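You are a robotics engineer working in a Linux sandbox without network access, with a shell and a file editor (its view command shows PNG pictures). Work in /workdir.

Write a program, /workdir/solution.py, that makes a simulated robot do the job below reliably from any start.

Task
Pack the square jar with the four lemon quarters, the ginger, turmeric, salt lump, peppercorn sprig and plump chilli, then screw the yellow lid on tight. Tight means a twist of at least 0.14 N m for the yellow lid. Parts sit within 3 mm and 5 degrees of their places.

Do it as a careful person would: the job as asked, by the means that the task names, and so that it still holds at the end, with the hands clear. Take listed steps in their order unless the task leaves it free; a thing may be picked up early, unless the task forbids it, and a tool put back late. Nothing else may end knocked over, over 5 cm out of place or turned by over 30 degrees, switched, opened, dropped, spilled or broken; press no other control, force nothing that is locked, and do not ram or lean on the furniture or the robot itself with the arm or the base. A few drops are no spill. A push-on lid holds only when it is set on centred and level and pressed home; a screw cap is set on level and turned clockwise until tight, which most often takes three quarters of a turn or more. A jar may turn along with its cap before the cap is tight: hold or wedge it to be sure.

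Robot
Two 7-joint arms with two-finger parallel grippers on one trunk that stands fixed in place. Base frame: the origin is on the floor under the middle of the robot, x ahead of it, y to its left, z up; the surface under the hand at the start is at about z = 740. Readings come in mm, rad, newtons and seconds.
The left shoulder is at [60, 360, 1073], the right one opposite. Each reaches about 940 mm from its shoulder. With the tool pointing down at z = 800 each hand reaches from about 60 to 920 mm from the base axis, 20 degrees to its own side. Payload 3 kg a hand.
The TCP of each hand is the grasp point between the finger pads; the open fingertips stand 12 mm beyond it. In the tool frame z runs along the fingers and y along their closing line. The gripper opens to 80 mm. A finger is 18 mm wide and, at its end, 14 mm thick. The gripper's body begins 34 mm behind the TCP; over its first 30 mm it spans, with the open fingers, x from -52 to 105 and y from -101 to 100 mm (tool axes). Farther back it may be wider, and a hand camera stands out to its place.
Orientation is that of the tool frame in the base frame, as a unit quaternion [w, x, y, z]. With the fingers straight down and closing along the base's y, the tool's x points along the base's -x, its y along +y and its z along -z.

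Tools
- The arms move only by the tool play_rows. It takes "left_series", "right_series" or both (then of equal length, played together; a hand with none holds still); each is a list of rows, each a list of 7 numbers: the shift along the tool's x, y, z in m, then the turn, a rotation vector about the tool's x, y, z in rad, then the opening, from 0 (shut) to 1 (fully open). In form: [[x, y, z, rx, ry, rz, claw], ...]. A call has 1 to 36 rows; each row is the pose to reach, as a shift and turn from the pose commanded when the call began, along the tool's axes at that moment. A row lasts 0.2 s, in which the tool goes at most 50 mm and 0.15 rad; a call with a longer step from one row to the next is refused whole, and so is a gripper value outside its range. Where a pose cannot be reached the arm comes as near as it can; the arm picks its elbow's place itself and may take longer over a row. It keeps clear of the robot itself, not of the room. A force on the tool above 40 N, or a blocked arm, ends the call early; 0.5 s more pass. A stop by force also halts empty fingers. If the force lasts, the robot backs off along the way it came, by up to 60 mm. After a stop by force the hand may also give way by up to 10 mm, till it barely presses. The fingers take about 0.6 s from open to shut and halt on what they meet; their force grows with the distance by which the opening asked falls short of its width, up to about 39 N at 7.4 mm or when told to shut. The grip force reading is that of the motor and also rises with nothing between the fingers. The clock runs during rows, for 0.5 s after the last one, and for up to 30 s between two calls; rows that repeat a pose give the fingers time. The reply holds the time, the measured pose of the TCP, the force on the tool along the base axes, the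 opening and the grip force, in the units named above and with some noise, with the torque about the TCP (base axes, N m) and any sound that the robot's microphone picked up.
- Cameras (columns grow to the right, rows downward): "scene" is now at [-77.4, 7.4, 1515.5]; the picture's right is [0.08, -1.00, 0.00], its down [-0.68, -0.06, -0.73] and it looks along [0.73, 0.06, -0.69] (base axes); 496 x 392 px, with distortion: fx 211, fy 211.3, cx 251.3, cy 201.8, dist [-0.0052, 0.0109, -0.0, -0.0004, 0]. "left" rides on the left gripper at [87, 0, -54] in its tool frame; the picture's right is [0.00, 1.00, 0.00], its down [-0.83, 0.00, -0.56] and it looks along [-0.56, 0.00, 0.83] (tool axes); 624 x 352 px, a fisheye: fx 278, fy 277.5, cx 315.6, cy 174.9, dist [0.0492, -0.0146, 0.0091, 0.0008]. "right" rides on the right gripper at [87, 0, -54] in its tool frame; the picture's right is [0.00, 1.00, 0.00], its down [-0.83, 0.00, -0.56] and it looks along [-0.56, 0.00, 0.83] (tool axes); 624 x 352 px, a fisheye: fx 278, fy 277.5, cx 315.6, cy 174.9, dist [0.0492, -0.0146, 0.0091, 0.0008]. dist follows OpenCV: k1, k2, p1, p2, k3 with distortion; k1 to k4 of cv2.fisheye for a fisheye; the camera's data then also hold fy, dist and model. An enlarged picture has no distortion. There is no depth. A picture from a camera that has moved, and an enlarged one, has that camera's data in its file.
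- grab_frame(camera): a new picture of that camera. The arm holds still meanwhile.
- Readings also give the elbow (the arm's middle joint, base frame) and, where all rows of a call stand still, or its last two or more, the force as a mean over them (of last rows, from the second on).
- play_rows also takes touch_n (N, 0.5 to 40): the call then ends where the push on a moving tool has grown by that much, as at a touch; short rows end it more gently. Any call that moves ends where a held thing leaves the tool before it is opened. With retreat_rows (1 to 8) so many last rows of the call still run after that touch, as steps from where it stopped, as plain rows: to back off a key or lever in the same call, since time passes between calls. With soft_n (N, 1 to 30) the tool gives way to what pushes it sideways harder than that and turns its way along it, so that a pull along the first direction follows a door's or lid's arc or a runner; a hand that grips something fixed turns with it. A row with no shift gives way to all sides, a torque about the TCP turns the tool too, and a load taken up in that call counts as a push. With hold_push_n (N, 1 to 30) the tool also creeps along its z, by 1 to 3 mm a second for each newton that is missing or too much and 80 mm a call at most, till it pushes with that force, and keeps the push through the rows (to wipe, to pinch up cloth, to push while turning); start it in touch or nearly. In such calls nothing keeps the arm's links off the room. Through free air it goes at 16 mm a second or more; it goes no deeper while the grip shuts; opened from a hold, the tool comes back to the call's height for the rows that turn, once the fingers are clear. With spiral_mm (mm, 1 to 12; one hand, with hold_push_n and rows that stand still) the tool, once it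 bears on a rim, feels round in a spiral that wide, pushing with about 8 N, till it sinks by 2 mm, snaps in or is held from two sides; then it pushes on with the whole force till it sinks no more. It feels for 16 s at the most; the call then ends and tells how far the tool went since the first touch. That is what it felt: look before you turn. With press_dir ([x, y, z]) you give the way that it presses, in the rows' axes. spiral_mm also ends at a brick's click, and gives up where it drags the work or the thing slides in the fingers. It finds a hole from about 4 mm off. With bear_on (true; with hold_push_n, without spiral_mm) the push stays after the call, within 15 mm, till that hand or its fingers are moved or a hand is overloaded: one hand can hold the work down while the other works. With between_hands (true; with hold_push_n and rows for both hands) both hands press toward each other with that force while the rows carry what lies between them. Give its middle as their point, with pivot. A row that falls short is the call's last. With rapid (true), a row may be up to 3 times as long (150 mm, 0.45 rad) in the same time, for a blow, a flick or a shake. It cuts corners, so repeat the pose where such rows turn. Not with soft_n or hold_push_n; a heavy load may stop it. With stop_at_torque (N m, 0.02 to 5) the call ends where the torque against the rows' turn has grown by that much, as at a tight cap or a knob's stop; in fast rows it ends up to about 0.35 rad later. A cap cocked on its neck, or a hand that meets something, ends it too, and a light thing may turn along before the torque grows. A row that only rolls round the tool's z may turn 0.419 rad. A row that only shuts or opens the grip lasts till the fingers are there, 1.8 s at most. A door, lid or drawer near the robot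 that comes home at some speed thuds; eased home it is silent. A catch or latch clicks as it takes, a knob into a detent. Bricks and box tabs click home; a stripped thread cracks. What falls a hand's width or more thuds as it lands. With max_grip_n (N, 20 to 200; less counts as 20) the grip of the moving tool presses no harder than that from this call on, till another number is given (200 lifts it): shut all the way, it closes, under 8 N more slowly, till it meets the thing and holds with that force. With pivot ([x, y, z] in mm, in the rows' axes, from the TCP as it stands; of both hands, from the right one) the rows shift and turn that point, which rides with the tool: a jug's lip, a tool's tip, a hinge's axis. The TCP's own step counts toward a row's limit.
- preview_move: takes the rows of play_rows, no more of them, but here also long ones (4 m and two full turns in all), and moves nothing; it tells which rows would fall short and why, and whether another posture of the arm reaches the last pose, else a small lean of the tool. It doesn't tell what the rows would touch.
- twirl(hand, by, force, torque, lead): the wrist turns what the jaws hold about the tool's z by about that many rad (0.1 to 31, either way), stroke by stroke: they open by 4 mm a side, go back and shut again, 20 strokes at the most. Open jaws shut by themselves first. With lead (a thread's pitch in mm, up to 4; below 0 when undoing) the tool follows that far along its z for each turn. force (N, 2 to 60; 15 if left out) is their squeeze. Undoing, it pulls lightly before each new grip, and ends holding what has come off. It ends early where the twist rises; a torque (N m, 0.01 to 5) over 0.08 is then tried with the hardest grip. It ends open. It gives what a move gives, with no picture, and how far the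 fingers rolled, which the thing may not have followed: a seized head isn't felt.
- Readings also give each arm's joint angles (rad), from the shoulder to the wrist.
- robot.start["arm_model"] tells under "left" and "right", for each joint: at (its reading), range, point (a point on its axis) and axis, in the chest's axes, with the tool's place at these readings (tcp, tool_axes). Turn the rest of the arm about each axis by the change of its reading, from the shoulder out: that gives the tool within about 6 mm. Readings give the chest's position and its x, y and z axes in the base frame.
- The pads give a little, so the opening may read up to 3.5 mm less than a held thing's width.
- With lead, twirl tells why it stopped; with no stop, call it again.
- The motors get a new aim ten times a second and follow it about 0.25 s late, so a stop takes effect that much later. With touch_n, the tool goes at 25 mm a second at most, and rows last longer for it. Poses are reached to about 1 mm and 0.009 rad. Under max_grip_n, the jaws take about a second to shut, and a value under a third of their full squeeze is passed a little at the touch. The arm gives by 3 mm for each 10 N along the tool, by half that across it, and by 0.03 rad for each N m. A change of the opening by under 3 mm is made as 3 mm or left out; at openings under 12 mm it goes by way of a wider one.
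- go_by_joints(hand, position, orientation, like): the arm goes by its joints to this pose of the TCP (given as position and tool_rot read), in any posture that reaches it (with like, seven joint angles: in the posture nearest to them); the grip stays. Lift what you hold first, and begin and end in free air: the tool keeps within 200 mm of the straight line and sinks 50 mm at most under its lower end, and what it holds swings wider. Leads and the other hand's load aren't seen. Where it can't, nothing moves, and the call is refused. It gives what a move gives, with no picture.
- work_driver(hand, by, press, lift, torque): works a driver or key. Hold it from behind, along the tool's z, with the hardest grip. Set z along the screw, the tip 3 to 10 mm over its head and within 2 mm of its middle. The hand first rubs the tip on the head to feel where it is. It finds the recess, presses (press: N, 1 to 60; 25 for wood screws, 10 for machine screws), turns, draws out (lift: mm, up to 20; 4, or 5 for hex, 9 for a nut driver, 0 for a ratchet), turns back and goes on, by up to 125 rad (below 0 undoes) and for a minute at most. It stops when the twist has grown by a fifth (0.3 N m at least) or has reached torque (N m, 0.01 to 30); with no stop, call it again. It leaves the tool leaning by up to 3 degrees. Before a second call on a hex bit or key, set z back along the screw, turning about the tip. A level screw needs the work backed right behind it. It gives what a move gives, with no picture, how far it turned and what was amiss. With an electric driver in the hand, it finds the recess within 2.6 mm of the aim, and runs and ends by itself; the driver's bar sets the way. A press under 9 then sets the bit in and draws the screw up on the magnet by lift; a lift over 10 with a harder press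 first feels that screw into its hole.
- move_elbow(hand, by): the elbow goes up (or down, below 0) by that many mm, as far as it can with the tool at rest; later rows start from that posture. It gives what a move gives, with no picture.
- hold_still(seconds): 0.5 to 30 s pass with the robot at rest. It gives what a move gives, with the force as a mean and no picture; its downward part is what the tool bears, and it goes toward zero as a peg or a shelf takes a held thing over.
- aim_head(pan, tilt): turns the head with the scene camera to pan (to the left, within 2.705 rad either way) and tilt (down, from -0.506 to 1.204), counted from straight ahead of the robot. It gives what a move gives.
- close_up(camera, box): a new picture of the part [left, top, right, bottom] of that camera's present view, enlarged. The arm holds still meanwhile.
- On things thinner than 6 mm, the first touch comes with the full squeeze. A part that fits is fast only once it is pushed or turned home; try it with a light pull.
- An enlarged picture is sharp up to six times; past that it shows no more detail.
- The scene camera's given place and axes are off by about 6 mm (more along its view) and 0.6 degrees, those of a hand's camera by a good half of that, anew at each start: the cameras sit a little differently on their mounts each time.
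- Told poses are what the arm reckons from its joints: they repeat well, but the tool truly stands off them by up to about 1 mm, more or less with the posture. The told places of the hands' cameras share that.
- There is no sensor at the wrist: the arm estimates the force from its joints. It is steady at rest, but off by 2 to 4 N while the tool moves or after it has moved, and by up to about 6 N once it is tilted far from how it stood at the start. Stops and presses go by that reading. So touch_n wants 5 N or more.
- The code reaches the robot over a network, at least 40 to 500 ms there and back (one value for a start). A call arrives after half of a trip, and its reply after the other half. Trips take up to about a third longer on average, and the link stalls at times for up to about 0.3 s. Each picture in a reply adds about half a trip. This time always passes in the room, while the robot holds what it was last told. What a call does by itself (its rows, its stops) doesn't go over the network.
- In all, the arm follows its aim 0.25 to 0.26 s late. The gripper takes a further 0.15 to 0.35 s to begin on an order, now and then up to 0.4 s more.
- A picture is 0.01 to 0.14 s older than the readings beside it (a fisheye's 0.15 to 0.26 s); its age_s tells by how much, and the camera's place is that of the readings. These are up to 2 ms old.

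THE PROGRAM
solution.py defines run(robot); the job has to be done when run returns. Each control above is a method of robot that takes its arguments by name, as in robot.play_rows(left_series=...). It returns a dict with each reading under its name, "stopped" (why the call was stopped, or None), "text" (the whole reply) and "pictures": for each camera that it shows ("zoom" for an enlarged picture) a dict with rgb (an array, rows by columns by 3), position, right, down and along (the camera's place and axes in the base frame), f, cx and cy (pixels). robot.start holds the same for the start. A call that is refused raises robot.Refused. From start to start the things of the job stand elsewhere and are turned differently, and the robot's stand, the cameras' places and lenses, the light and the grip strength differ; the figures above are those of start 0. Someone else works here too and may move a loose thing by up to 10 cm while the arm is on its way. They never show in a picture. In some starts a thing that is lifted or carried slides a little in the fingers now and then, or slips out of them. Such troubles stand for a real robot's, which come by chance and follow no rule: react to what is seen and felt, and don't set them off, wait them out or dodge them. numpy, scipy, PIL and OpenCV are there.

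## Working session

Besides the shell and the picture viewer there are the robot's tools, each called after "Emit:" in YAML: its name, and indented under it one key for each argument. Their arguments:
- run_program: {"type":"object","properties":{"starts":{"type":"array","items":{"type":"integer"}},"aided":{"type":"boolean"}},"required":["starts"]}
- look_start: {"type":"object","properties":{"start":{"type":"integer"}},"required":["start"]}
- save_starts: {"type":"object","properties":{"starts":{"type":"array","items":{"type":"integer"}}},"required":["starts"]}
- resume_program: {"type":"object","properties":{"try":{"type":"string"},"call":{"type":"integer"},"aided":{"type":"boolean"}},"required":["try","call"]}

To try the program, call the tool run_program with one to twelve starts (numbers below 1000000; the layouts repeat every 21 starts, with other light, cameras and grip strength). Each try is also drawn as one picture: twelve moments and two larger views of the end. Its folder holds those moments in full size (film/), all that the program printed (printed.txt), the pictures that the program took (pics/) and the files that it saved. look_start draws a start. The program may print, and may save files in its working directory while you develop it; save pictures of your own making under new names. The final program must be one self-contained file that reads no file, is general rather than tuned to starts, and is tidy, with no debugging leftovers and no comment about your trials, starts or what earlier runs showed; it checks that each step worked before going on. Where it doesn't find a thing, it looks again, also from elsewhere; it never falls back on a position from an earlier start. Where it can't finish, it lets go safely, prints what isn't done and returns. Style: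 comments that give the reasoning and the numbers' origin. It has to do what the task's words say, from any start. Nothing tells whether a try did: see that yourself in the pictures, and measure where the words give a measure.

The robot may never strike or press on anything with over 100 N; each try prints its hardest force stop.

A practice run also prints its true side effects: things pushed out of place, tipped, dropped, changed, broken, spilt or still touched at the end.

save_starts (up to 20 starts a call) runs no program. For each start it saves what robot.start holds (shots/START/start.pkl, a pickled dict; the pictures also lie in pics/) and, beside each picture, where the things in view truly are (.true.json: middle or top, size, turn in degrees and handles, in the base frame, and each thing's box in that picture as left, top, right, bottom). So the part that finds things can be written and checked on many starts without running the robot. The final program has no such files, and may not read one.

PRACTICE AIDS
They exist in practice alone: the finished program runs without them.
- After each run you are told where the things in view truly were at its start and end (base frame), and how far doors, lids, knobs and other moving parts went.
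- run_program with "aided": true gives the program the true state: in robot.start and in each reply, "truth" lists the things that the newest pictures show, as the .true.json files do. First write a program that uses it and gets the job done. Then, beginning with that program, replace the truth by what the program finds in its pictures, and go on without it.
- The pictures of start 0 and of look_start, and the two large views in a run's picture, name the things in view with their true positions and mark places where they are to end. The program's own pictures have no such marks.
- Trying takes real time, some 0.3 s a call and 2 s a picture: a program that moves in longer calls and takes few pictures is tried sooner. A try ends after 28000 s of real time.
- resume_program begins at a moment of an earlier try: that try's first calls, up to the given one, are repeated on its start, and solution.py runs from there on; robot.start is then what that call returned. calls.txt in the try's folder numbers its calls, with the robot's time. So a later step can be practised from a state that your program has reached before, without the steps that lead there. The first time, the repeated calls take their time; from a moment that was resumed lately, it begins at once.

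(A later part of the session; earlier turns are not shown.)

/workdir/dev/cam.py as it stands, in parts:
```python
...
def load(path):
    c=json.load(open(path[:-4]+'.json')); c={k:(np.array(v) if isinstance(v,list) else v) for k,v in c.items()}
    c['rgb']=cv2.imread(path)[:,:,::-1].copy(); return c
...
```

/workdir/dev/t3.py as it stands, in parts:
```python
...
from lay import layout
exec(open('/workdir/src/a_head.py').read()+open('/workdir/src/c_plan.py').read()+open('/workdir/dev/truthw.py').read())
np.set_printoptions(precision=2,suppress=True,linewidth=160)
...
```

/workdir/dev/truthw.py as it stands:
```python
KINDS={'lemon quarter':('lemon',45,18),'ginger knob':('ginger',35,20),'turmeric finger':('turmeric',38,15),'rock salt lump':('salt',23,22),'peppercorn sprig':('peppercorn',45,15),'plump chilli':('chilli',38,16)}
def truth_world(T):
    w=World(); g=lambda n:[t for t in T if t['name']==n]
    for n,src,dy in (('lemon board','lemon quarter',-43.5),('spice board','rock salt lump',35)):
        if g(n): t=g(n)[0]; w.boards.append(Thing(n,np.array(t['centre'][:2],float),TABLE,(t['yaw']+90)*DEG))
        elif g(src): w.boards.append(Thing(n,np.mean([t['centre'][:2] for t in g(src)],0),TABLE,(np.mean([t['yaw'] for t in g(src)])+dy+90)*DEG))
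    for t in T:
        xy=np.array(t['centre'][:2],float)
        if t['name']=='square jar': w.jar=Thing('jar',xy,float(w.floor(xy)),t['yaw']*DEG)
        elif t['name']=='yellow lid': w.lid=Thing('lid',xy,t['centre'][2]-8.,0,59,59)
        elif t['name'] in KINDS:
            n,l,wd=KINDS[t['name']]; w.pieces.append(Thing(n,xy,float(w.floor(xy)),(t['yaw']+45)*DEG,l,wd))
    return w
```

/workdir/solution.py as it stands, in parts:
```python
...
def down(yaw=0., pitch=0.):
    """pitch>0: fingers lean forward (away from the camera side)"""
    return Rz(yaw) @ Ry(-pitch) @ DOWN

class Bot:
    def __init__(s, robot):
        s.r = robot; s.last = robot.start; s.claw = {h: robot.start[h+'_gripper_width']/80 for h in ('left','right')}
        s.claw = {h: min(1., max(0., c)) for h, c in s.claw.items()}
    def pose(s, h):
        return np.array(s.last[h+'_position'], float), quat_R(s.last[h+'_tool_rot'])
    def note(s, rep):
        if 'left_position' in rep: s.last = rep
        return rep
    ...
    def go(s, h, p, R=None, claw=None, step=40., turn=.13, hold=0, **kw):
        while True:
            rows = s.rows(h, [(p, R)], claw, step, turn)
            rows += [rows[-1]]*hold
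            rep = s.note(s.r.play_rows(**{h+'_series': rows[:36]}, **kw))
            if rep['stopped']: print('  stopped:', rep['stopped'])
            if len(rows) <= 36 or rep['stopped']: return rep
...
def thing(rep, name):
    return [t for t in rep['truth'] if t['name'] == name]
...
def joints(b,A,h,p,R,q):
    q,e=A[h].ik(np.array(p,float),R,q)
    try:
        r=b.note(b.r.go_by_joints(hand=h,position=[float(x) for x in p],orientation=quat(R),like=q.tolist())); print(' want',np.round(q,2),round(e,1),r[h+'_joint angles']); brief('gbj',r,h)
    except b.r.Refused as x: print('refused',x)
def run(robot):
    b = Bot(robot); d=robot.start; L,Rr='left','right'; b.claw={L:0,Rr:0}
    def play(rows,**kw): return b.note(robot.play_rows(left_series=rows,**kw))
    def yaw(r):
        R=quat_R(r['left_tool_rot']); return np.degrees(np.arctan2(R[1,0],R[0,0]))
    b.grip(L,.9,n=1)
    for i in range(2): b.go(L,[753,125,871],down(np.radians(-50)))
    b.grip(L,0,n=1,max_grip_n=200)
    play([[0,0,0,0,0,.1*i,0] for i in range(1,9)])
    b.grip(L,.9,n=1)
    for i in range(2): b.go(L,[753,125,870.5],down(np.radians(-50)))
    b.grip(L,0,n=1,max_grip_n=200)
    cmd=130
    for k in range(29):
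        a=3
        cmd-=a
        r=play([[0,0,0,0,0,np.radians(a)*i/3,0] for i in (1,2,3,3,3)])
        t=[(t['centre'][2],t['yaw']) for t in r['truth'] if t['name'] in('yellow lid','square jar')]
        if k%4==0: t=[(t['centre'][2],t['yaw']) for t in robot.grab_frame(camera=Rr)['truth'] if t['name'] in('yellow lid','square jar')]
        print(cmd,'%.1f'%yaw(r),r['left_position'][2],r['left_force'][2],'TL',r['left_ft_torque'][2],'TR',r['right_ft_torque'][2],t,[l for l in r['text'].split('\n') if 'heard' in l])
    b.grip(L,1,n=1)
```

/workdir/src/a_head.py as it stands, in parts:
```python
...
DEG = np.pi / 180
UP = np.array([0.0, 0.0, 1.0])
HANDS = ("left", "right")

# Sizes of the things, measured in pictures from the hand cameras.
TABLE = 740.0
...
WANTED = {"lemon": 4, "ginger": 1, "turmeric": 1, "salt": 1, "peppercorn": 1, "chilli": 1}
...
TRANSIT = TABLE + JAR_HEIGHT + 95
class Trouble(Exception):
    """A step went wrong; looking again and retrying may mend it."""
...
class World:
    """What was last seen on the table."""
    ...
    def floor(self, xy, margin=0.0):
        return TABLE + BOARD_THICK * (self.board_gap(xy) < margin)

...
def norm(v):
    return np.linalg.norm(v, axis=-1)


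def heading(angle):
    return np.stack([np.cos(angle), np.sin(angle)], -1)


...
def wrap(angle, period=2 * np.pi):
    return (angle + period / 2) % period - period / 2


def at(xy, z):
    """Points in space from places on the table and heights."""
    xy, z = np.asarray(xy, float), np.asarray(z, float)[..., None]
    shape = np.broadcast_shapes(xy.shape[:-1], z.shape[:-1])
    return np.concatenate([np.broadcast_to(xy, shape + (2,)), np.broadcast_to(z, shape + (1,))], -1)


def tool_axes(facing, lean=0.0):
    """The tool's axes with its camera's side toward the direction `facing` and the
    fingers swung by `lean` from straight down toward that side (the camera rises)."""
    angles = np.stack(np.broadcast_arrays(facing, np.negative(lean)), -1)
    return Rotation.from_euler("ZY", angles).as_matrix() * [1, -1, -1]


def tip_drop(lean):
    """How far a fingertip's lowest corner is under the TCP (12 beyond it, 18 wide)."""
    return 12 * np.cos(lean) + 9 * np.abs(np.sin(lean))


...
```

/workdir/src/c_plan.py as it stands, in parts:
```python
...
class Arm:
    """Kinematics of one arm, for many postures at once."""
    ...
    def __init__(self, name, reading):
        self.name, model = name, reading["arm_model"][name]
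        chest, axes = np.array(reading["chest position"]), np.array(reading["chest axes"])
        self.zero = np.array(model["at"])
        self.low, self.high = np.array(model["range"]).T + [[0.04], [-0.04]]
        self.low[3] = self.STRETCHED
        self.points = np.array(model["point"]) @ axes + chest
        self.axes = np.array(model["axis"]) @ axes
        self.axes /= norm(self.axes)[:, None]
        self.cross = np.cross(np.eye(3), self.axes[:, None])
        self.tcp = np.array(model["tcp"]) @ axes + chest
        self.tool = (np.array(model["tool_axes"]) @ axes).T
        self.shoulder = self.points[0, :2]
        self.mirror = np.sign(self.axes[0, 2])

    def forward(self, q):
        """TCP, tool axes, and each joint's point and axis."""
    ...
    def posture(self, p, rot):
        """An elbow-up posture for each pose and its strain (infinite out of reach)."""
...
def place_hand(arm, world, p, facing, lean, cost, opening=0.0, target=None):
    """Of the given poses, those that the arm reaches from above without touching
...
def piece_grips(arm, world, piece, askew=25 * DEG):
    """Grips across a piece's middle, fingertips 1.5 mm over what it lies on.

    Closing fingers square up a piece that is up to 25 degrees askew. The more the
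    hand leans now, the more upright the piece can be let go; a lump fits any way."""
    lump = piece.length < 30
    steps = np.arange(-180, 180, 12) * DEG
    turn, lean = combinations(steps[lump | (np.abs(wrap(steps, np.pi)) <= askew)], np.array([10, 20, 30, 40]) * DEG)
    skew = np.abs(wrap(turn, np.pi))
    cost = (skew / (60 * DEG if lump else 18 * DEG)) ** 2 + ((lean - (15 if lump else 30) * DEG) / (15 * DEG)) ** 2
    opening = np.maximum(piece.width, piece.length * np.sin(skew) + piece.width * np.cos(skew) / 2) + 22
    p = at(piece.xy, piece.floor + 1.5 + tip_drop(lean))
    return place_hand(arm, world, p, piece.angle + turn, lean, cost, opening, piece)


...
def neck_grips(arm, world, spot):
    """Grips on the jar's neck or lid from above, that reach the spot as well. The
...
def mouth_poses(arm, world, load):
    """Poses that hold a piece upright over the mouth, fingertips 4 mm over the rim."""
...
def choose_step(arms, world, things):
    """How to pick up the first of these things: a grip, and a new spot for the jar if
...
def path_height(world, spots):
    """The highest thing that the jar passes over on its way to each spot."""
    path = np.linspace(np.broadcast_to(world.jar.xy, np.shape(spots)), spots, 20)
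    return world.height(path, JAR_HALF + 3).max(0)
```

```bash
cd /workdir && python3 - <<'E'
s=open('src/c_plan.py').read()
s=s.replace('''    p = at(piece.xy, piece.floor + 1.5 + tip_drop(lean))
    return place_hand(arm, world, p, piece.angle + turn, lean, cost, opening, piece)''','''    p = at(piece.xy, piece.floor + 1.5 + tip_drop(lean))
    cost += np.abs(piece.xy[1] - arm.shoulder[1]) / 300     # each arm keeps to its side if it can
    return place_hand(arm, world, p, piece.angle + turn, lean, cost, opening, piece)''')
open('src/c_plan.py','w').write(s)
E
cat > src/d_job.py <<'E'


# ---------------------------------------------------------------- moving

@dataclass
class Load:
    """What a hand holds, and how it was gripped."""
    thing: Thing
    pose: Pose
    width: float         # the opening that the grip read
    aim: np.ndarray      # in the tool's frame, the point that has to meet the mouth's middle


class Hand:
    """One arm. Each move is checked against the pose that is read afterwards."""

    def __init__(self, job, name):
        self.job, self.name, self.arm = job, name, Arm(name, job.reading)
        self.opening = 80.0
        self.shift = np.zeros(3)     # how far the camera sits from its told place, tool frame
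        self.station = None

    def read(self, what):
        return np.array(self.job.reading[f"{self.name}_{what}"], float)

    @property
    def p(self):
        return self.read("position")

    @property
    def rot(self):
        return Rotation.from_quat(self.read("tool_rot"), scalar_first=True).as_matrix()

    @property
    def width(self):
        return float(self.read("gripper_width"))

    def play(self, steps, **limits):
        """Plays rows of shift (mm) and turn in the tool's frame; tells if they were stopped."""
        rows = [[*(np.array(step[:3]) / 1000).tolist(), *map(float, step[3:]), self.opening / 80] for step in steps]
        return bool(self.job.call("play_rows", **{f"{self.name}_series": rows}, **limits)["stopped"])

    def slide(self, p, rot=None, step=30.0, **limits):
        """Goes straight to a pose; tells if a touch stopped it."""
        self.station = None
        shift = self.rot.T @ (p - self.p)
        turn = np.zeros(3) if rot is None else Rotation.from_matrix(self.rot.T @ rot).as_rotvec()
        count = int(min(max(norm(shift) / step, norm(turn) / 0.12), 35)) + 1
        if self.play(np.linspace(0, np.r_[shift, turn], count + 1)[1:], **limits):
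            return True
        if norm(p - self.p) > 6:
            raise Trouble(f"the {self.name} arm fell short")
        return False

    def lower(self, p, rot=None):
        """Goes slowly to a pose that should be free. 8 N is twice the force's error."""
        if self.slide(p, rot, touch_n=8):
            self.slide(self.p + 5 * UP)
            raise Trouble(f"the {self.name} hand touched something")

    def rise(self):
        if self.p[2] < TRANSIT - 5:
            self.slide(at(self.p[:2], TRANSIT))

    def travel(self, p, rot, like=None):
        """Goes by the joints, high over everything."""
        self.rise()
        if like is None:
            like = self.arm.posture(p[None], rot[None])[0][0]
        quat = Rotation.from_matrix(rot).as_quat(scalar_first=True)
        self.station = None
        reply = self.job.call("go_by_joints", hand=self.name, position=p.tolist(), orientation=quat.tolist(),
                              like=like.tolist())
        if reply["stopped"] or norm(p - self.p) > 10:
            raise Trouble(f"the {self.name} arm did not arrive")

    def grip(self, opening, force=20):
        self.opening = float(np.clip(opening, 0, 80))
        self.play([np.zeros(6)], max_grip_n=force)

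    def look(self):
        picture = self.job.call("grab_frame", camera=self.name)["pictures"][self.name]
        return View(picture, self)


# ---------------------------------------------------------------- the job

# Where each hand waits, out of the other's way, and where it looks down on its board:
# TCP, facing and lean.
STATIONS = {
    ("left", "wait"): ((480, 520, 1080), 125, -15), ("right", "wait"): ((480, -330, 1080), 225, -15),
    ("left", "over"): ((750, 280, 1040), 10, 20), ("right", "over"): ((750, -40, 1040), 0, 20),
    ("left", "front"): ((640, 240, 1060), 180, 0), ("right", "front"): ((640, -20, 1060), 180, 0),
}


class Job:
    def __init__(self, robot):
        self.robot, self.reading = robot, robot.start
        self.hands = {name: Hand(self, name) for name in HANDS}
        self.arms = {name: hand.arm for name, hand in self.hands.items()}
        self.world, self.home, self.load = World(), None, None
        self.packed = dict.fromkeys(WANTED, 0)
        self.tight = False
        self.busy = "left"

    def call(self, control, **arguments):
        try:
            reply = getattr(self.robot, control)(**arguments)
        except self.robot.Refused as refusal:
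            raise Trouble(f"{control} was refused: {refusal}") from None
        if "left_position" in reply:
            self.reading = reply
        return reply

    def send(self, name, station):
        hand = self.hands[name]
        if station != "wait":
            self.take(name)
        if hand.station != station:
            p, facing, lean = STATIONS[name, station]
            hand.travel(np.array(p, float), tool_axes(facing * DEG, lean * DEG))
            hand.station = station
        return hand

    def take(self, name):
        """The hand that works next, with the other one out of its way."""
        self.send(HANDS[name == "left"], "wait")
        self.busy = name
        return self.hands[name]

    def approach(self, pose):
        hand = self.take(pose.hand)
        hand.travel(pose.above, pose.rot, pose.q)
        return hand

    def survey(self):
        views = [self.send(self.busy, "over").look(), self.hands[HANDS[self.busy == "left"]].look()]
        self.world = see_world(views, self.world)
        if self.home is None:
            self.home = self.world.jar

    def check_load(self):
        hand = self.hands[self.load.pose.hand]
        if hand.width < 0.6 * self.load.width:
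            name, self.load = self.load.thing.name, None
            raise Trouble(f"the {name} slipped out")

    def fetch(self, thing, pose):
        """Picks up a piece or the lid, after a last look from close by."""
        hand = self.approach(pose)
        hand.grip(pose.opening)
        hand.look()
        hand.lower(pose.p + 55 * UP, pose.rot)
        seen = see_again(hand.look(), thing, self.world)
        if seen is None or norm(seen.xy - thing.xy) > 7:
            raise Trouble(f"the {thing.name} is no longer there")
        p = at(seen.xy, pose.p[2])
        hand.slide(p + 30 * UP, pose.rot)
        hand.lower(p, pose.rot)
        hand.grip(0)
        if not 0.5 * thing.width < hand.width < thing.width + 12:
            raise Trouble(f"the fingers missed the {thing.name}")
        if thing is self.world.lid:
            aim = at(hand.p[:2], thing.floor)
        else:
            # Halfway from the middle to the end that will hang down.
            end = heading(pose.facing + wrap(seen.angle - pose.facing, np.pi))
            aim = at(seen.xy + end * (thing.length - thing.width) / 3, thing.floor + 8)
        self.load = Load(thing, pose, hand.width, hand.rot.T @ (aim - hand.p))
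        hand.rise()
        self.check_load()

    def drop_in(self):
        """Lets the piece go end first into the jar."""
        poses = mouth_poses(self.arms[self.load.pose.hand], self.world, self.load)
        if not poses:
            raise Trouble("the jar is out of this hand's reach")
        pose, hand = poses[0], self.take(poses[0].hand)
        # Less leant and drawn back, the camera looks past the piece into the mouth.
        hand.travel(pose.above + at(50 * heading(pose.facing), 0), tool_axes(pose.facing, -25 * DEG), pose.q)
        self.check_load()
        jar = see_again(hand.look(), self.world.jar, self.world)
        if jar is None or norm(jar.xy - self.world.jar.xy) > 7:
            raise Trouble("the jar is no longer there")
        p = pose.p + at(jar.xy - self.world.jar.xy, 0)
        hand.slide(p + 35 * UP, pose.rot)
        hand.look()
        hand.lower(p, pose.rot)
        self.check_load()
        hand.grip(hand.width + 16)
        self.packed[self.load.thing.name] += 1
        self.load = None
        hand.rise()

    def move_jar(self, spot):
        """Carries the jar by its neck, only just clear of what is on the way."""
        world = self.world
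        poses = [pose for arm in self.arms.values() for pose in neck_grips(arm, world, spot)]
        if not poses:
            raise Trouble("no hand can move the jar")
        pose = min(poses, key=lambda pose: pose.cost)
        hand = self.approach(pose)
        hand.grip(pose.opening)
        jar = see_again(hand.look(), world.jar, world)
        if jar is None or norm(jar.xy - world.jar.xy) > 7:
            raise Trouble("the jar is no longer there")
        p = at(jar.xy, pose.p[2])
        hand.slide(p + 35 * UP, pose.rot)
        hand.lower(p, pose.rot)
        hand.grip(0, 200)
        if hand.width > 40:
            lift = path_height(world, spot) - jar.floor + 6
            hand.slide(p + lift * UP, step=5)
            hand.slide(at(spot, p[2] + lift), step=15)
            if hand.slide(at(spot, p[2] + world.floor(spot) - jar.floor - 1), touch_n=8):
                hand.slide(hand.p + 1.5 * UP)
        hand.grip(pose.opening)
        hand.rise()

    def step(self):
        """Does whatever comes next; tells when nothing is left."""
        self.survey()
        world = self.world
        if self.load is None:
            things = sorted(world.pieces, key=lambda piece: (list(WANTED).index(piece.name), piece.xy[0]))
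            if not things:
                return True
            pose, spot = choose_step(self.arms, world, things + [world.lid])
            if pose:
                self.fetch(things[0], pose)
            elif spot is not None:
                self.move_jar(spot)
            else:
                raise Trouble(f"no grip reaches the {things[0].name}")
        if self.load:
            self.drop_in()
        return False

    def recover(self):
        for name, hand in self.hands.items():
            if not (self.load and self.load.pose.hand == name):
                hand.grip(max(hand.opening, hand.width + 16))
            hand.rise()

    def work(self):
        for _ in range(20):
            try:
                if self.step():
                    break
            except Trouble as trouble:
                print("Trying again:", trouble)
                self.recover()
        for name in HANDS:
            self.send(name, "wait")


def run(robot):
    Job(robot).work()
E
cat > dev/aid.py <<'E'

# ======== development shim
import pickle, sys
LOG=[]; TRUTH={}; 
class View:
    def __init__(s,pic,hand): s.pic=pic
def note_truth(job,reply):
    T=reply.get('truth')
    if T is None: return
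    for n in {t['name'] for t in T}:
        new=[t for t in T if t['name']==n]
        if n!='lemon quarter':
            o=TRUTH.get(n)
            if o and np.linalg.norm(np.array(o[0]['centre'])-new[0]['centre'])>2.5 and (not job.load or KINDS.get(n,('lid',))[0]!=job.load.thing.name):
                print('   [%.0f] moved'%reply.get('time_s',0),n,o[0]['centre'],'->',new[0]['centre'],'yaw',o[0]['yaw'],new[0]['yaw'],'tilt',new[0]['tilt'],'hands',reply.get('left_position'),reply.get('right_position'))
            TRUTH[n]=new
        else:
            old=TRUTH.get(n,[])
            for t in new:
                if old and min(np.linalg.norm(np.array(o['centre'])-t['centre']) for o in old)>2.5 and not job.load: print('   [%.0f] lemon at'%reply.get('time_s',0),t['centre'],'tilt',t['tilt'],'hands',reply.get('left_position'))
            TRUTH[n]=new
_call=Job.call
def call(self,control,**kw):
    r=_call(self,control,**kw)
    ex=[l for l in r['text'].split('\n') if 'heard' in l or 'reach' in l]
    if r['stopped'] or ex: print('   [%.0f]'%r.get('time_s',0),control,r['stopped'],ex)
    if control in('grab_frame','close_up'):
        note_truth(self,r)
        for k,pic in r['pictures'].items():
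            f=sys._getframe(1); tags=[]
            while f and len(tags)<4: tags.append(f.f_code.co_name); f=f.f_back
            pic=dict(pic); pic['rgb']=cv2.imencode('.png',np.ascontiguousarray(pic['rgb']))[1]
            LOG.append(dict(pic=pic,cam=kw['camera'],kind=k,tags=tags,truth=r.get('truth'),all={k:list(v) for k,v in TRUTH.items()},reading={k:v for k,v in self.reading.items() if k not in('pictures','truth','text','arm_model')},station=self.hands[kw['camera']].station if kw['camera']!='scene' else None,load=self.load.thing.name if self.load else None))
    return r
Job.call=call
def on_table(T):
    jar=[t for t in T if t['name']=='square jar'][0]['centre']
    return [t for t in T if t['name'] not in KINDS or (np.hypot(t['centre'][0]-jar[0],t['centre'][1]-jar[1])>30 and 700<t['centre'][2]<790)]
def see_world(views,old):
    T={}
    for e in LOG[-len(views):]:
        for t in e['truth']: T[(t['name'],tuple(t['centre']))]=t
    T=list(T.values()); names={t['name'] for t in T}
    T+=[t for n,v in TRUTH.items() if n not in names for t in v]
    w=truth_world(on_table(T))
    return w
def see_again(view,thing,world):
    w=truth_world(on_table([t for v in TRUTH.values() for t in v]))
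    c=[t for t in w.pieces+[w.jar,w.lid] if t and t.name==thing.name]
    return min(c,key=lambda t:norm(t.xy-thing.xy)) if c else None
_fetch=Job.fetch
def fetch(self,thing,pose):
    print('[%.0f] fetch'%self.reading['time_s'],thing.name,thing.xy,pose.hand,'facing %.0f lean %.0f cost %.1f'%(pose.facing/DEG,pose.lean/DEG,pose.cost))
    _fetch(self,thing,pose); print('    width',self.load.width,self.hands[pose.hand].width)
Job.fetch=fetch
_mj=Job.move_jar
def move_jar(self,spot):
    print('[%.0f] move jar'%self.reading['time_s'],self.world.jar.xy,spot); _mj(self,spot)
Job.move_jar=move_jar
def run(robot):
    job=Job(robot); note_truth(job,robot.start)
    try:
        for n in HANDS:
            for st in('front','over'):
                h=job.send(n,st); h.look()
            for box in([180,225,270,335],[360,225,450,335]): job.call('close_up',camera=n,box=box)
        job.work()
        print('end',job.reading['time_s'],[(t['name'][:6],t['centre'][2]) for v in TRUTH.values() for t in v if t['name'] in KINDS])
    finally:
        pickle.dump(LOG,open('log.pkl','wb'))
E
cat src/a_head.py src/c_plan.py src/d_job.py dev/truthw.py dev/aid.py > solution.py
python3 - <<'E'
import pickle
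exec(open('/workdir/solution.py').read())
np.set_printoptions(precision=2,suppress=True,linewidth=160)
d=pickle.load(open(f'/workdir/shots/0/start.pkl','rb'))
for (h,st),(p,f,l) in STATIONS.items():
    print(h,st,*Arm(h,d).posture(np.array([p],float),tool_axes(f*DEG,l*DEG)[None]))
E
```

```text
left wait [[-0.54 -0.32  0.08  2.41  0.33  1.04 -1.59]] [0.01]
right wait [[-0.04 -0.49  0.05  2.59  0.27  0.87 -0.94]] [0.01]
left over [[ 0.2   0.32 -0.08  1.83 -0.13  0.66 -2.75]] [0.]
right over [[ 0.54  0.54 -0.11  1.49 -0.14  0.81 -2.6 ]] [0.01]
left front [[ 0.2   0.14  0.    1.92 -0.    1.08  0.2 ]] [0.]
right front [[0.53 0.39 0.   1.56 0.   1.19 0.53]] [0.]
```

Emit:
run_program:
  starts: [0]
  aided: true

```text
start 0: the program ran to its end; ended at 335 s after 170 calls; force stops 0; side effects: pj salt is still touched; picture: runs/011_start0/film.png
truly, at the start (base frame, mm): square jar middle [752.0, 125.0, 804.0], turned -89.0 degrees; lemon quarter middle [719.0, 388.0, 759.0], turned -87.0 degrees; lemon quarter middle [670.0, 325.0, 759.0], turned -62.0 degrees; lemon quarter middle [798.0, 333.0, 759.0], turned -70.0 degrees; lemon quarter middle [752.0, 273.0, 759.0], turned -95.0 degrees; ginger knob middle [745.0, -6.0, 759.0], turned -57.0 degrees; turmeric finger middle [740.0, -90.0, 758.0], turned -42.0 degrees; rock salt lump middle [804.0, -56.0, 759.0], turned -132.0 degrees; peppercorn sprig middle [868.0, -17.0, 757.0], turned -47.0 degrees; plump chilli middle [858.0, -113.0, 757.0], turned -50.0 degrees; yellow lid middle [637.0, 146.0, 748.0], turned -103.0 degrees; spice board middle [805.0, -55.0, 745.0], turned -97.0 degrees; lemon board middle [739.0, 334.0, 745.0], turned -122.0 degrees
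truly, at the end (base frame, mm): square jar middle [752.0, 125.0, 804.0], turned -89.0 degrees; rock salt lump middle [483.0, -327.0, 1075.0], turned -7.0 degrees; peppercorn sprig middle [868.0, -17.0, 757.0], turned -47.0 degrees; plump chilli middle [858.0, -113.0, 757.0], turned -50.0 degrees; yellow lid middle [637.0, 146.0, 748.0], turned -103.0 degrees
 [719. 388.] left facing -222 lean 30 cost 0.1
    width 14.9 14.4
   [102] play_rows None ['heard: thud']
   [0] lemon at [764.0, 125.0, 756.0] tilt 108 hands None
   [0] lemon at [746.0, 134.0, 754.0] tilt 125 hands None
[108] fetch lemon [752. 273.] left facing -62 lean 30 cost 0.8
    width 15.4 15.1
   [146] play_rows None ['heard: thud']
   [0] lemon at [762.0, 123.0, 754.0] tilt 132 hands None
   [0] lemon at [742.0, 134.0, 754.0] tilt 126 hands None
   [0] lemon at [751.0, 116.0, 770.0] tilt 72 hands None
[152] fetch lemon [798. 333.] left facing -13 lean 30 cost 1.0
    width 15.4 15.4
   [187] play_rows None ['heard: thud']
   [0] lemon at [736.0, 133.0, 754.0] tilt 124 hands None
   [0] lemon at [748.0, 129.0, 770.0] tilt 130 hands None
[194] fetch ginger [745.  -6.] right facing 12 lean 40 cost 3.4
    width 22.1 22.1
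   [0] moved ginger knob [751.0, 124.0, 922.0] -> [768.0, 120.0, 776.0] yaw 127.0 92.0 tilt 92 hands None None
[239] fetch turmeric [740. -90.] right facing 3 lean 30 cost 0.9
    width 13.9 13.9
   [272] play_rows None ['heard: thud']
   [0] moved turmeric finger [756.0, 123.0, 920.0] -> [761.0, 131.0, 782.0] yaw 140.0 -160.0 tilt 9 hands None None
[279] fetch salt [804. -56.] right facing -267 lean 20 cost 1.2
    width 19.7 19.7
Trying again: go_by_joints was refused: it found no way there; nothing moved
Trying again: go_by_joints was refused: it found no way there; nothing moved
Trying again: go_by_joints was refused: it found no way there; nothing moved
Trying again: go_by_joints was refused: it found no way there; nothing moved
Trying again: go_by_joints was refused: it found no way there; nothing moved
Trying again: go_by_joints was refused: it found no way there; nothing moved
Trying again: go_by_joints was refused: it found no way there; nothing moved
Trying again: go_by_joints was refused: it found no way there; nothing moved
Trying again: go_by_joints was refused: it found no way there; nothing moved
Trying again: go_by_joints was refused: it found no way there; nothing moved
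Trying again: go_by_joints was refused: it found no way there; nothing moved
Trying again: go_by_joints was refused: it found no way there; nothing moved
Trying again: go_by_joints was refused: it found no way there; nothing moved
Trying again: go_by_joints was refused: it found no way there; nothing moved
end 334.4 [('pepper', 757.0), ('lemon ', 752.0), ('lemon ', 754.0), ('ginger', 776.0), ('plump ', 757.0), ('rock s', 759.0), ('turmer', 782.0)]
```

View /workdir/runs/011_start0/film.png

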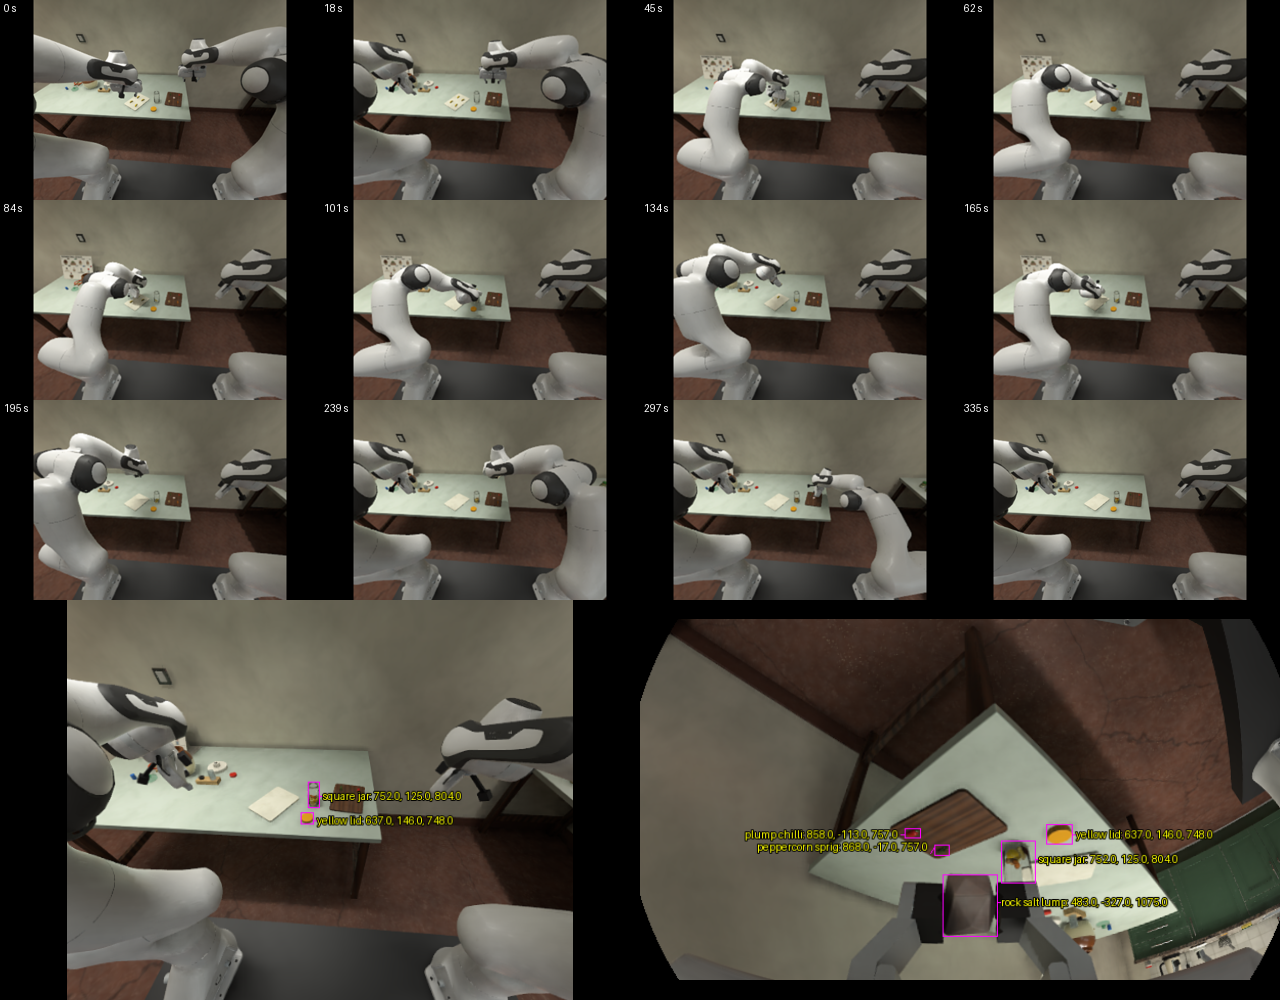

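```bash
cd /workdir; ls runs/011_start0; head -20 runs/011_start0/printed.txt; sed -n 125,150p runs/011_start0/calls.txt | cut -c1-250
```

```text
calls.txt
film
film.png
log.pkl
pics
printed.txt
solution.py
[24] fetch lemon [670. 325.] left facing -197 lean 30 cost 0.1
    width 14.9 14.9
   [63] play_rows None ['heard: thud']
   [0] lemon at [749.0, 134.0, 754.0] tilt 125 hands None
[69] fetch lemon [719. 388.] left facing -222 lean 30 cost 0.1
    width 14.9 14.4
   [102] play_rows None ['heard: thud']
   [0] lemon at [764.0, 125.0, 756.0] tilt 108 hands None
   [0] lemon at [746.0, 134.0, 754.0] tilt 125 hands None
[108] fetch lemon [752. 273.] left facing -62 lean 30 cost 0.8
    width 15.4 15.1
   [146] play_rows None ['heard: thud']
   [0] lemon at [762.0, 123.0, 754.0] tilt 132 hands None
   [0] lemon at [742.0, 134.0, 754.0] tilt 126 hands None
   [0] lemon at [751.0, 116.0, 770.0] tilt 72 hands None
[152] fetch lemon [798. 333.] left facing -13 lean 30 cost 1.0
    width 15.4 15.4
   [187] play_rows None ['heard: thud']
   [0] lemon at [736.0, 133.0, 754.0] tilt 124 hands None
   [0] lemon at [748.0, 129.0, 770.0] tilt 130 hands None
125 268.1 s play_rows
126 268.6 s grab_frame
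127 271.1 s play_rows
128 272.5 s play_rows
129 274.1 s play_rows
130 278.7 s go_by_joints
131 279.2 s grab_frame
132 280.0 s grab_frame
133 288.1 s go_by_joints
134 289.6 s play_rows
135 290.0 s grab_frame
136 296.8 s play_rows
137 297.2 s grab_frame
138 298.8 s play_rows
139 300.9 s play_rows
140 303.2 s play_rows
141 305.8 s play_rows
142 307.9 s play_rows
143 309.8 s play_rows
144 311.6 s play_rows
145 313.3 s play_rows
146 314.9 s play_rows
147 316.4 s play_rows
148 318.0 s play_rows
149 319.6 s play_rows
150 321.3 s play_rows
```

```bash
cd /workdir && python3 - <<'E'
import pickle,numpy as np
L=pickle.load(open('runs/011_start0/log.pkl','rb'))
for e in L:
    r=e['reading']; h=e['cam']
    if e['tags'][1] in('fetch','drop_in'): print(e['tags'][1],h,r['time_s'],r[h+'_position'],r[h+'_joint angles'])
E
```

```text
fetch left 37.5 [670.2, 324.9, 963.2] [0.133, 0.639, -0.054, 1.382, -0.077, 1.637, -0.201]
fetch left 44.8 [669.7, 325.0, 820.8] [0.126, 0.827, -0.045, 1.442, -0.073, 1.391, -0.18]
drop_in left 56.4 [703.8, 157.1, 963.3] [0.007, 0.374, 0.3, 2.03, 0.077, 0.34, -0.391]
drop_in left 58.9 [746.4, 129.0, 921.1] [-0.276, 0.728, 0.665, 2.005, 0.113, -0.283, -0.641]
fetch left 76.5 [718.9, 387.7, 963.0] [0.187, 0.733, -0.192, 1.258, -0.206, 1.564, -0.668]
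fetch left 83.8 [718.8, 387.9, 821.2] [0.168, 0.918, -0.169, 1.306, -0.199, 1.34, -0.607]
drop_in left 95.4 [704.1, 156.9, 963.1] [0.012, 0.374, 0.297, 2.028, 0.073, 0.34, -0.384]
drop_in left 97.8 [745.3, 129.6, 922.0] [-0.274, 0.723, 0.663, 2.012, 0.115, -0.293, -0.641]
fetch left 118.3 [751.7, 272.8, 963.0] [-0.274, 0.489, 0.375, 1.812, 0.471, 0.649, 1.749]
fetch left 125.7 [752.4, 273.6, 821.9] [-0.269, 0.759, 0.391, 1.785, 0.476, 0.428, 1.63]
drop_in left 138.6 [705.4, 158.2, 962.9] [-0.003, 0.379, 0.311, 2.026, 0.063, 0.337, -0.384]
drop_in left 141.2 [747.6, 130.2, 921.5] [-0.274, 0.728, 0.658, 2.004, 0.096, -0.284, -0.621]
fetch left 157.4 [798.4, 332.9, 963.3] [-0.138, 0.522, 0.187, 1.824, 0.056, 0.291, -3.414]
fetch left 164.6 [797.7, 333.3, 821.5] [-0.202, 0.813, 0.232, 1.773, -0.192, 0.068, -3.267]
drop_in left 179.7 [694.8, 126.3, 963.3] [0.641, 0.375, -0.291, 2.025, -0.084, 0.34, 0.396]
drop_in left 182.2 [745.0, 123.7, 921.6] [0.937, 0.731, -0.675, 2.004, -0.136, -0.284, 0.67]
fetch right 204.7 [745.3, -5.9, 963.0] [0.757, 0.625, -0.332, 1.759, -0.225, 0.119, -2.588]
fetch right 212.0 [745.0, -6.0, 821.4] [0.768, 0.925, -0.367, 1.674, -0.243, -0.08, -2.459]
drop_in right 225.7 [706.1, 90.4, 962.5] [0.6, 0.668, 0.01, 1.525, -0.009, 0.515, 0.0]
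drop_in right 228.3 [747.1, 119.8, 922.1] [0.606, 0.89, 0.003, 1.489, -0.012, -0.11, 0.007]
fetch right 244.2 [740.3, -89.8, 963.1] [0.597, 0.51, -0.236, 1.838, -0.211, 0.319, -2.592]
fetch right 251.5 [739.5, -90.3, 821.1] [0.592, 0.791, -0.25, 1.791, -0.258, 0.091, -2.484]
drop_in right 265.6 [704.9, 92.3, 963.0] [0.606, 0.667, 0.007, 1.527, 0.0, 0.511, -0.005]
drop_in right 268.1 [746.9, 121.1, 921.5] [0.616, 0.892, -0.009, 1.482, -0.009, -0.103, 0.019]
fetch right 289.6 [804.1, -56.0, 962.9] [0.232, 0.958, 0.162, 0.923, 0.216, 1.183, 1.765]
fetch right 296.8 [804.1, -55.2, 821.2] [0.239, 1.15, 0.162, 0.941, 0.236, 0.983, 1.691]
```

```bash
cd /workdir && python3 - <<'E'
import pickle
exec(open('/workdir/solution.py').read())
np.set_printoptions(precision=2,suppress=True,linewidth=160)
d=pickle.load(open(f'/workdir/shots/0/start.pkl','rb'))
a=Arm('right',d)
q0=np.array([0.232, 0.958, 0.162, 0.923, 0.216, 1.183, 1.765])
for q1 in ([0.606, 0.667, 0.007, 1.527, 0.0, 0.511, -0.005],[ 0.54,0.54,-0.11,1.49,-0.14,0.81,-2.6 ],[-0.04,-0.49,0.05,2.59,0.27,0.87,-0.94]):
    print(a.forward(np.linspace(q0,q1,7))[0].T)
open('dev/model.py','w').write('MODEL='+repr({k:d[k] for k in('arm_model',)})+'\n')
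E
cp solution.py /tmp/sol_011.py
cat src/a_head.py src/c_plan.py src/d_job.py dev/model.py > solution.py; cat >> solution.py <<'E'
def run(robot):
    robot.start.update(MODEL); job=Job(robot); h=job.hands['right']; h.opening=0
    np.set_printoptions(precision=2,suppress=True,linewidth=160)
    print(h.p,h.read('joint angles'))
    def t(tag,p,rot,like=None):
        quat = Rotation.from_matrix(rot).as_quat(scalar_first=True)
        kw={} if like is None else dict(like=list(like))
        try:
            r=job.call('go_by_joints',hand='right',position=list(map(float,p)),orientation=quat.tolist(),**kw); print(tag,'ok',h.read('joint angles'),r['time_s']); return True
        except Trouble as e: print(tag,e)
    p0,r0,q0=h.p,h.rot,h.read('joint angles').tolist()
    for tag,q in (('same q7',[0.606, 0.667, 0.007, 1.527, 0.0, 0.511, 1.76]),('only q7',q0[:6]+[0.]),('only q7b',q0[:6]+[-2.6]),('both',[0.606, 0.667, 0.007, 1.527, 0.0, 0.511, 0]),('both high',[0.606, 0.567, 0.007, 1.527, 0.0, 0.511, 0]),('over',[ 0.54,0.54,-0.11,1.49,-0.14,0.81,-2.6 ])):
        P,R,_,_=h.arm.forward(np.array([q]))
        if t(tag,P[0],R[0],q): t('back',p0,r0,q0)
E
```

```text
[[804.73 794.59 781.86 766.54 748.6  727.98 704.61]
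 [-57.   -27.93  -0.62  25.04  49.11  71.59  92.43]
 [962.92 958.97 956.75 956.17 957.09 959.31 962.61]]
[[ 804.73  797.46  789.89  781.82  773.    763.21  752.2 ]
 [ -57.    -50.33  -46.13  -43.94  -43.35  -44.02  -45.68]
 [ 962.92  971.17  981.69  994.09 1007.89 1022.51 1037.31]]
[[ 804.73  783.09  745.49  693.42  629.41  557.1   481.09]
 [ -57.    -99.74 -148.86 -200.4  -250.3  -294.86 -331.09]
 [ 962.92 1017.02 1060.53 1090.65 1105.1  1102.22 1081.22]]
```

Emit:
resume_program:
  try: "011_start0"
  call: 141
  aided: true

```text
start 0: the program ran to its end; ended at 319 s after 8 calls; force stops 0; side effects: pj salt is still touched; picture: runs/012_start0/film.png
truly, at the start (base frame, mm): square jar middle [752.0, 125.0, 804.0], turned -89.0 degrees; lemon quarter middle [719.0, 388.0, 759.0], turned -87.0 degrees; lemon quarter middle [670.0, 325.0, 759.0], turned -62.0 degrees; lemon quarter middle [798.0, 333.0, 759.0], turned -70.0 degrees; lemon quarter middle [752.0, 273.0, 759.0], turned -95.0 degrees; ginger knob middle [745.0, -6.0, 759.0], turned -57.0 degrees; turmeric finger middle [740.0, -90.0, 758.0], turned -42.0 degrees; rock salt lump middle [804.0, -56.0, 759.0], turned -132.0 degrees; peppercorn sprig middle [868.0, -17.0, 757.0], turned -47.0 degrees; plump chilli middle [858.0, -113.0, 757.0], turned -50.0 degrees; yellow lid middle [637.0, 146.0, 748.0], turned -103.0 degrees; spice board middle [805.0, -55.0, 745.0], turned -97.0 degrees; lemon board middle [739.0, 334.0, 745.0], turned -122.0 degrees
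truly, at the end (base frame, mm): square jar middle [752.0, 125.0, 804.0], turned -89.0 degrees; lemon quarter middle [762.0, 124.0, 752.0], turned 125.0 degrees; lemon quarter middle [736.0, 133.0, 754.0], turned 121.0 degrees; lemon quarter middle [751.0, 135.0, 767.0], turned 80.0 degrees; lemon quarter middle [750.0, 116.0, 764.0], turned 90.0 degrees; ginger knob middle [769.0, 121.0, 774.0], turned 90.0 degrees; turmeric finger middle [761.0, 131.0, 782.0], turned -160.0 degrees; rock salt lump middle [803.0, -57.0, 957.0], turned -133.0 degrees; peppercorn sprig middle [868.0, -17.0, 757.0], turned -47.0 degrees; plump chilli middle [858.0, -113.0, 757.0], turned -50.0 degrees; yellow lid middle [637.0, 146.0, 748.0], turned -103.0 degrees; spice board middle [805.0, -55.0, 745.0], turned -97.0 degrees
[803.5 -57.4 962.8] [0.21 0.95 0.2  0.94 0.19 1.17 1.77]
same q7 ok [ 0.61  0.67 -0.01  1.52  0.01  0.52  1.76] 307.9
back ok [0.21 0.95 0.19 0.95 0.19 1.17 1.77] 310.0
only q7 ok [0.21 0.95 0.21 0.95 0.18 1.17 0.01] 313.5
back ok [0.21 0.96 0.2  0.93 0.19 1.18 1.76] 317.1
only q7b go_by_joints was refused: it found no way there; nothing moved
both go_by_joints was refused: it found no way there; nothing moved
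both high go_by_joints was refused: it found no way there; nothing moved
over go_by_joints was refused: it found no way there; nothing moved
```

Emit:
resume_program:
  try: "011_start0"
  call: 133
  aided: true

```text
start 0: the program ran to its end; ended at 342 s after 12 calls; force stops 0; side effects: none; picture: runs/013_start0/film.png
truly, at the start (base frame, mm): square jar middle [752.0, 125.0, 804.0], turned -89.0 degrees; lemon quarter middle [719.0, 388.0, 759.0], turned -87.0 degrees; lemon quarter middle [670.0, 325.0, 759.0], turned -62.0 degrees; lemon quarter middle [798.0, 333.0, 759.0], turned -70.0 degrees; lemon quarter middle [752.0, 273.0, 759.0], turned -95.0 degrees; ginger knob middle [745.0, -6.0, 759.0], turned -57.0 degrees; turmeric finger middle [740.0, -90.0, 758.0], turned -42.0 degrees; rock salt lump middle [804.0, -56.0, 759.0], turned -132.0 degrees; peppercorn sprig middle [868.0, -17.0, 757.0], turned -47.0 degrees; plump chilli middle [858.0, -113.0, 757.0], turned -50.0 degrees; yellow lid middle [637.0, 146.0, 748.0], turned -103.0 degrees; spice board middle [805.0, -55.0, 745.0], turned -97.0 degrees; lemon board middle [739.0, 334.0, 745.0], turned -122.0 degrees
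truly, at the end (base frame, mm): square jar middle [752.0, 125.0, 804.0], turned -89.0 degrees; lemon quarter middle [762.0, 124.0, 752.0], turned 125.0 degrees; lemon quarter middle [736.0, 133.0, 754.0], turned 121.0 degrees; lemon quarter middle [751.0, 135.0, 767.0], turned 80.0 degrees; lemon quarter middle [750.0, 116.0, 764.0], turned 90.0 degrees; ginger knob middle [769.0, 121.0, 774.0], turned 90.0 degrees; turmeric finger middle [761.0, 131.0, 782.0], turned -160.0 degrees; rock salt lump middle [804.0, -56.0, 759.0], turned -132.0 degrees; peppercorn sprig middle [868.0, -17.0, 757.0], turned -47.0 degrees; plump chilli middle [858.0, -113.0, 757.0], turned -50.0 degrees; yellow lid middle [637.0, 146.0, 748.0], turned -103.0 degrees; spice board middle [805.0, -55.0, 745.0], turned -97.0 degrees
[804.6 -56.2 963. ] [0.23 0.96 0.16 0.92 0.22 1.18 1.77]
same q7 ok [0.6  0.67 0.01 1.53 0.   0.51 1.76] 290.2
back ok [0.24 0.96 0.15 0.92 0.23 1.19 1.76] 292.3
only q7 ok [0.23 0.96 0.17 0.92 0.21 1.19 0.  ] 295.8
back ok [0.25 0.95 0.13 0.93 0.25 1.18 1.75] 299.4
only q7b ok [ 0.21  0.96  0.21  0.93  0.18  1.18 -2.58] 306.5
back ok [0.24 0.96 0.14 0.91 0.23 1.19 1.76] 313.4
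both ok [ 0.6   0.67  0.01  1.53 -0.01  0.51  0.  ] 316.9
back ok [0.26 0.95 0.12 0.93 0.26 1.18 1.75] 320.4
both high ok [ 0.59  0.57  0.03  1.53 -0.02  0.51  0.01] 323.9
back ok [0.25 0.96 0.13 0.92 0.25 1.19 1.75] 327.4
over ok [ 0.52  0.54 -0.08  1.49 -0.16  0.81 -2.59] 334.4
back ok [0.26 0.96 0.11 0.92 0.26 1.19 1.75] 341.5
```

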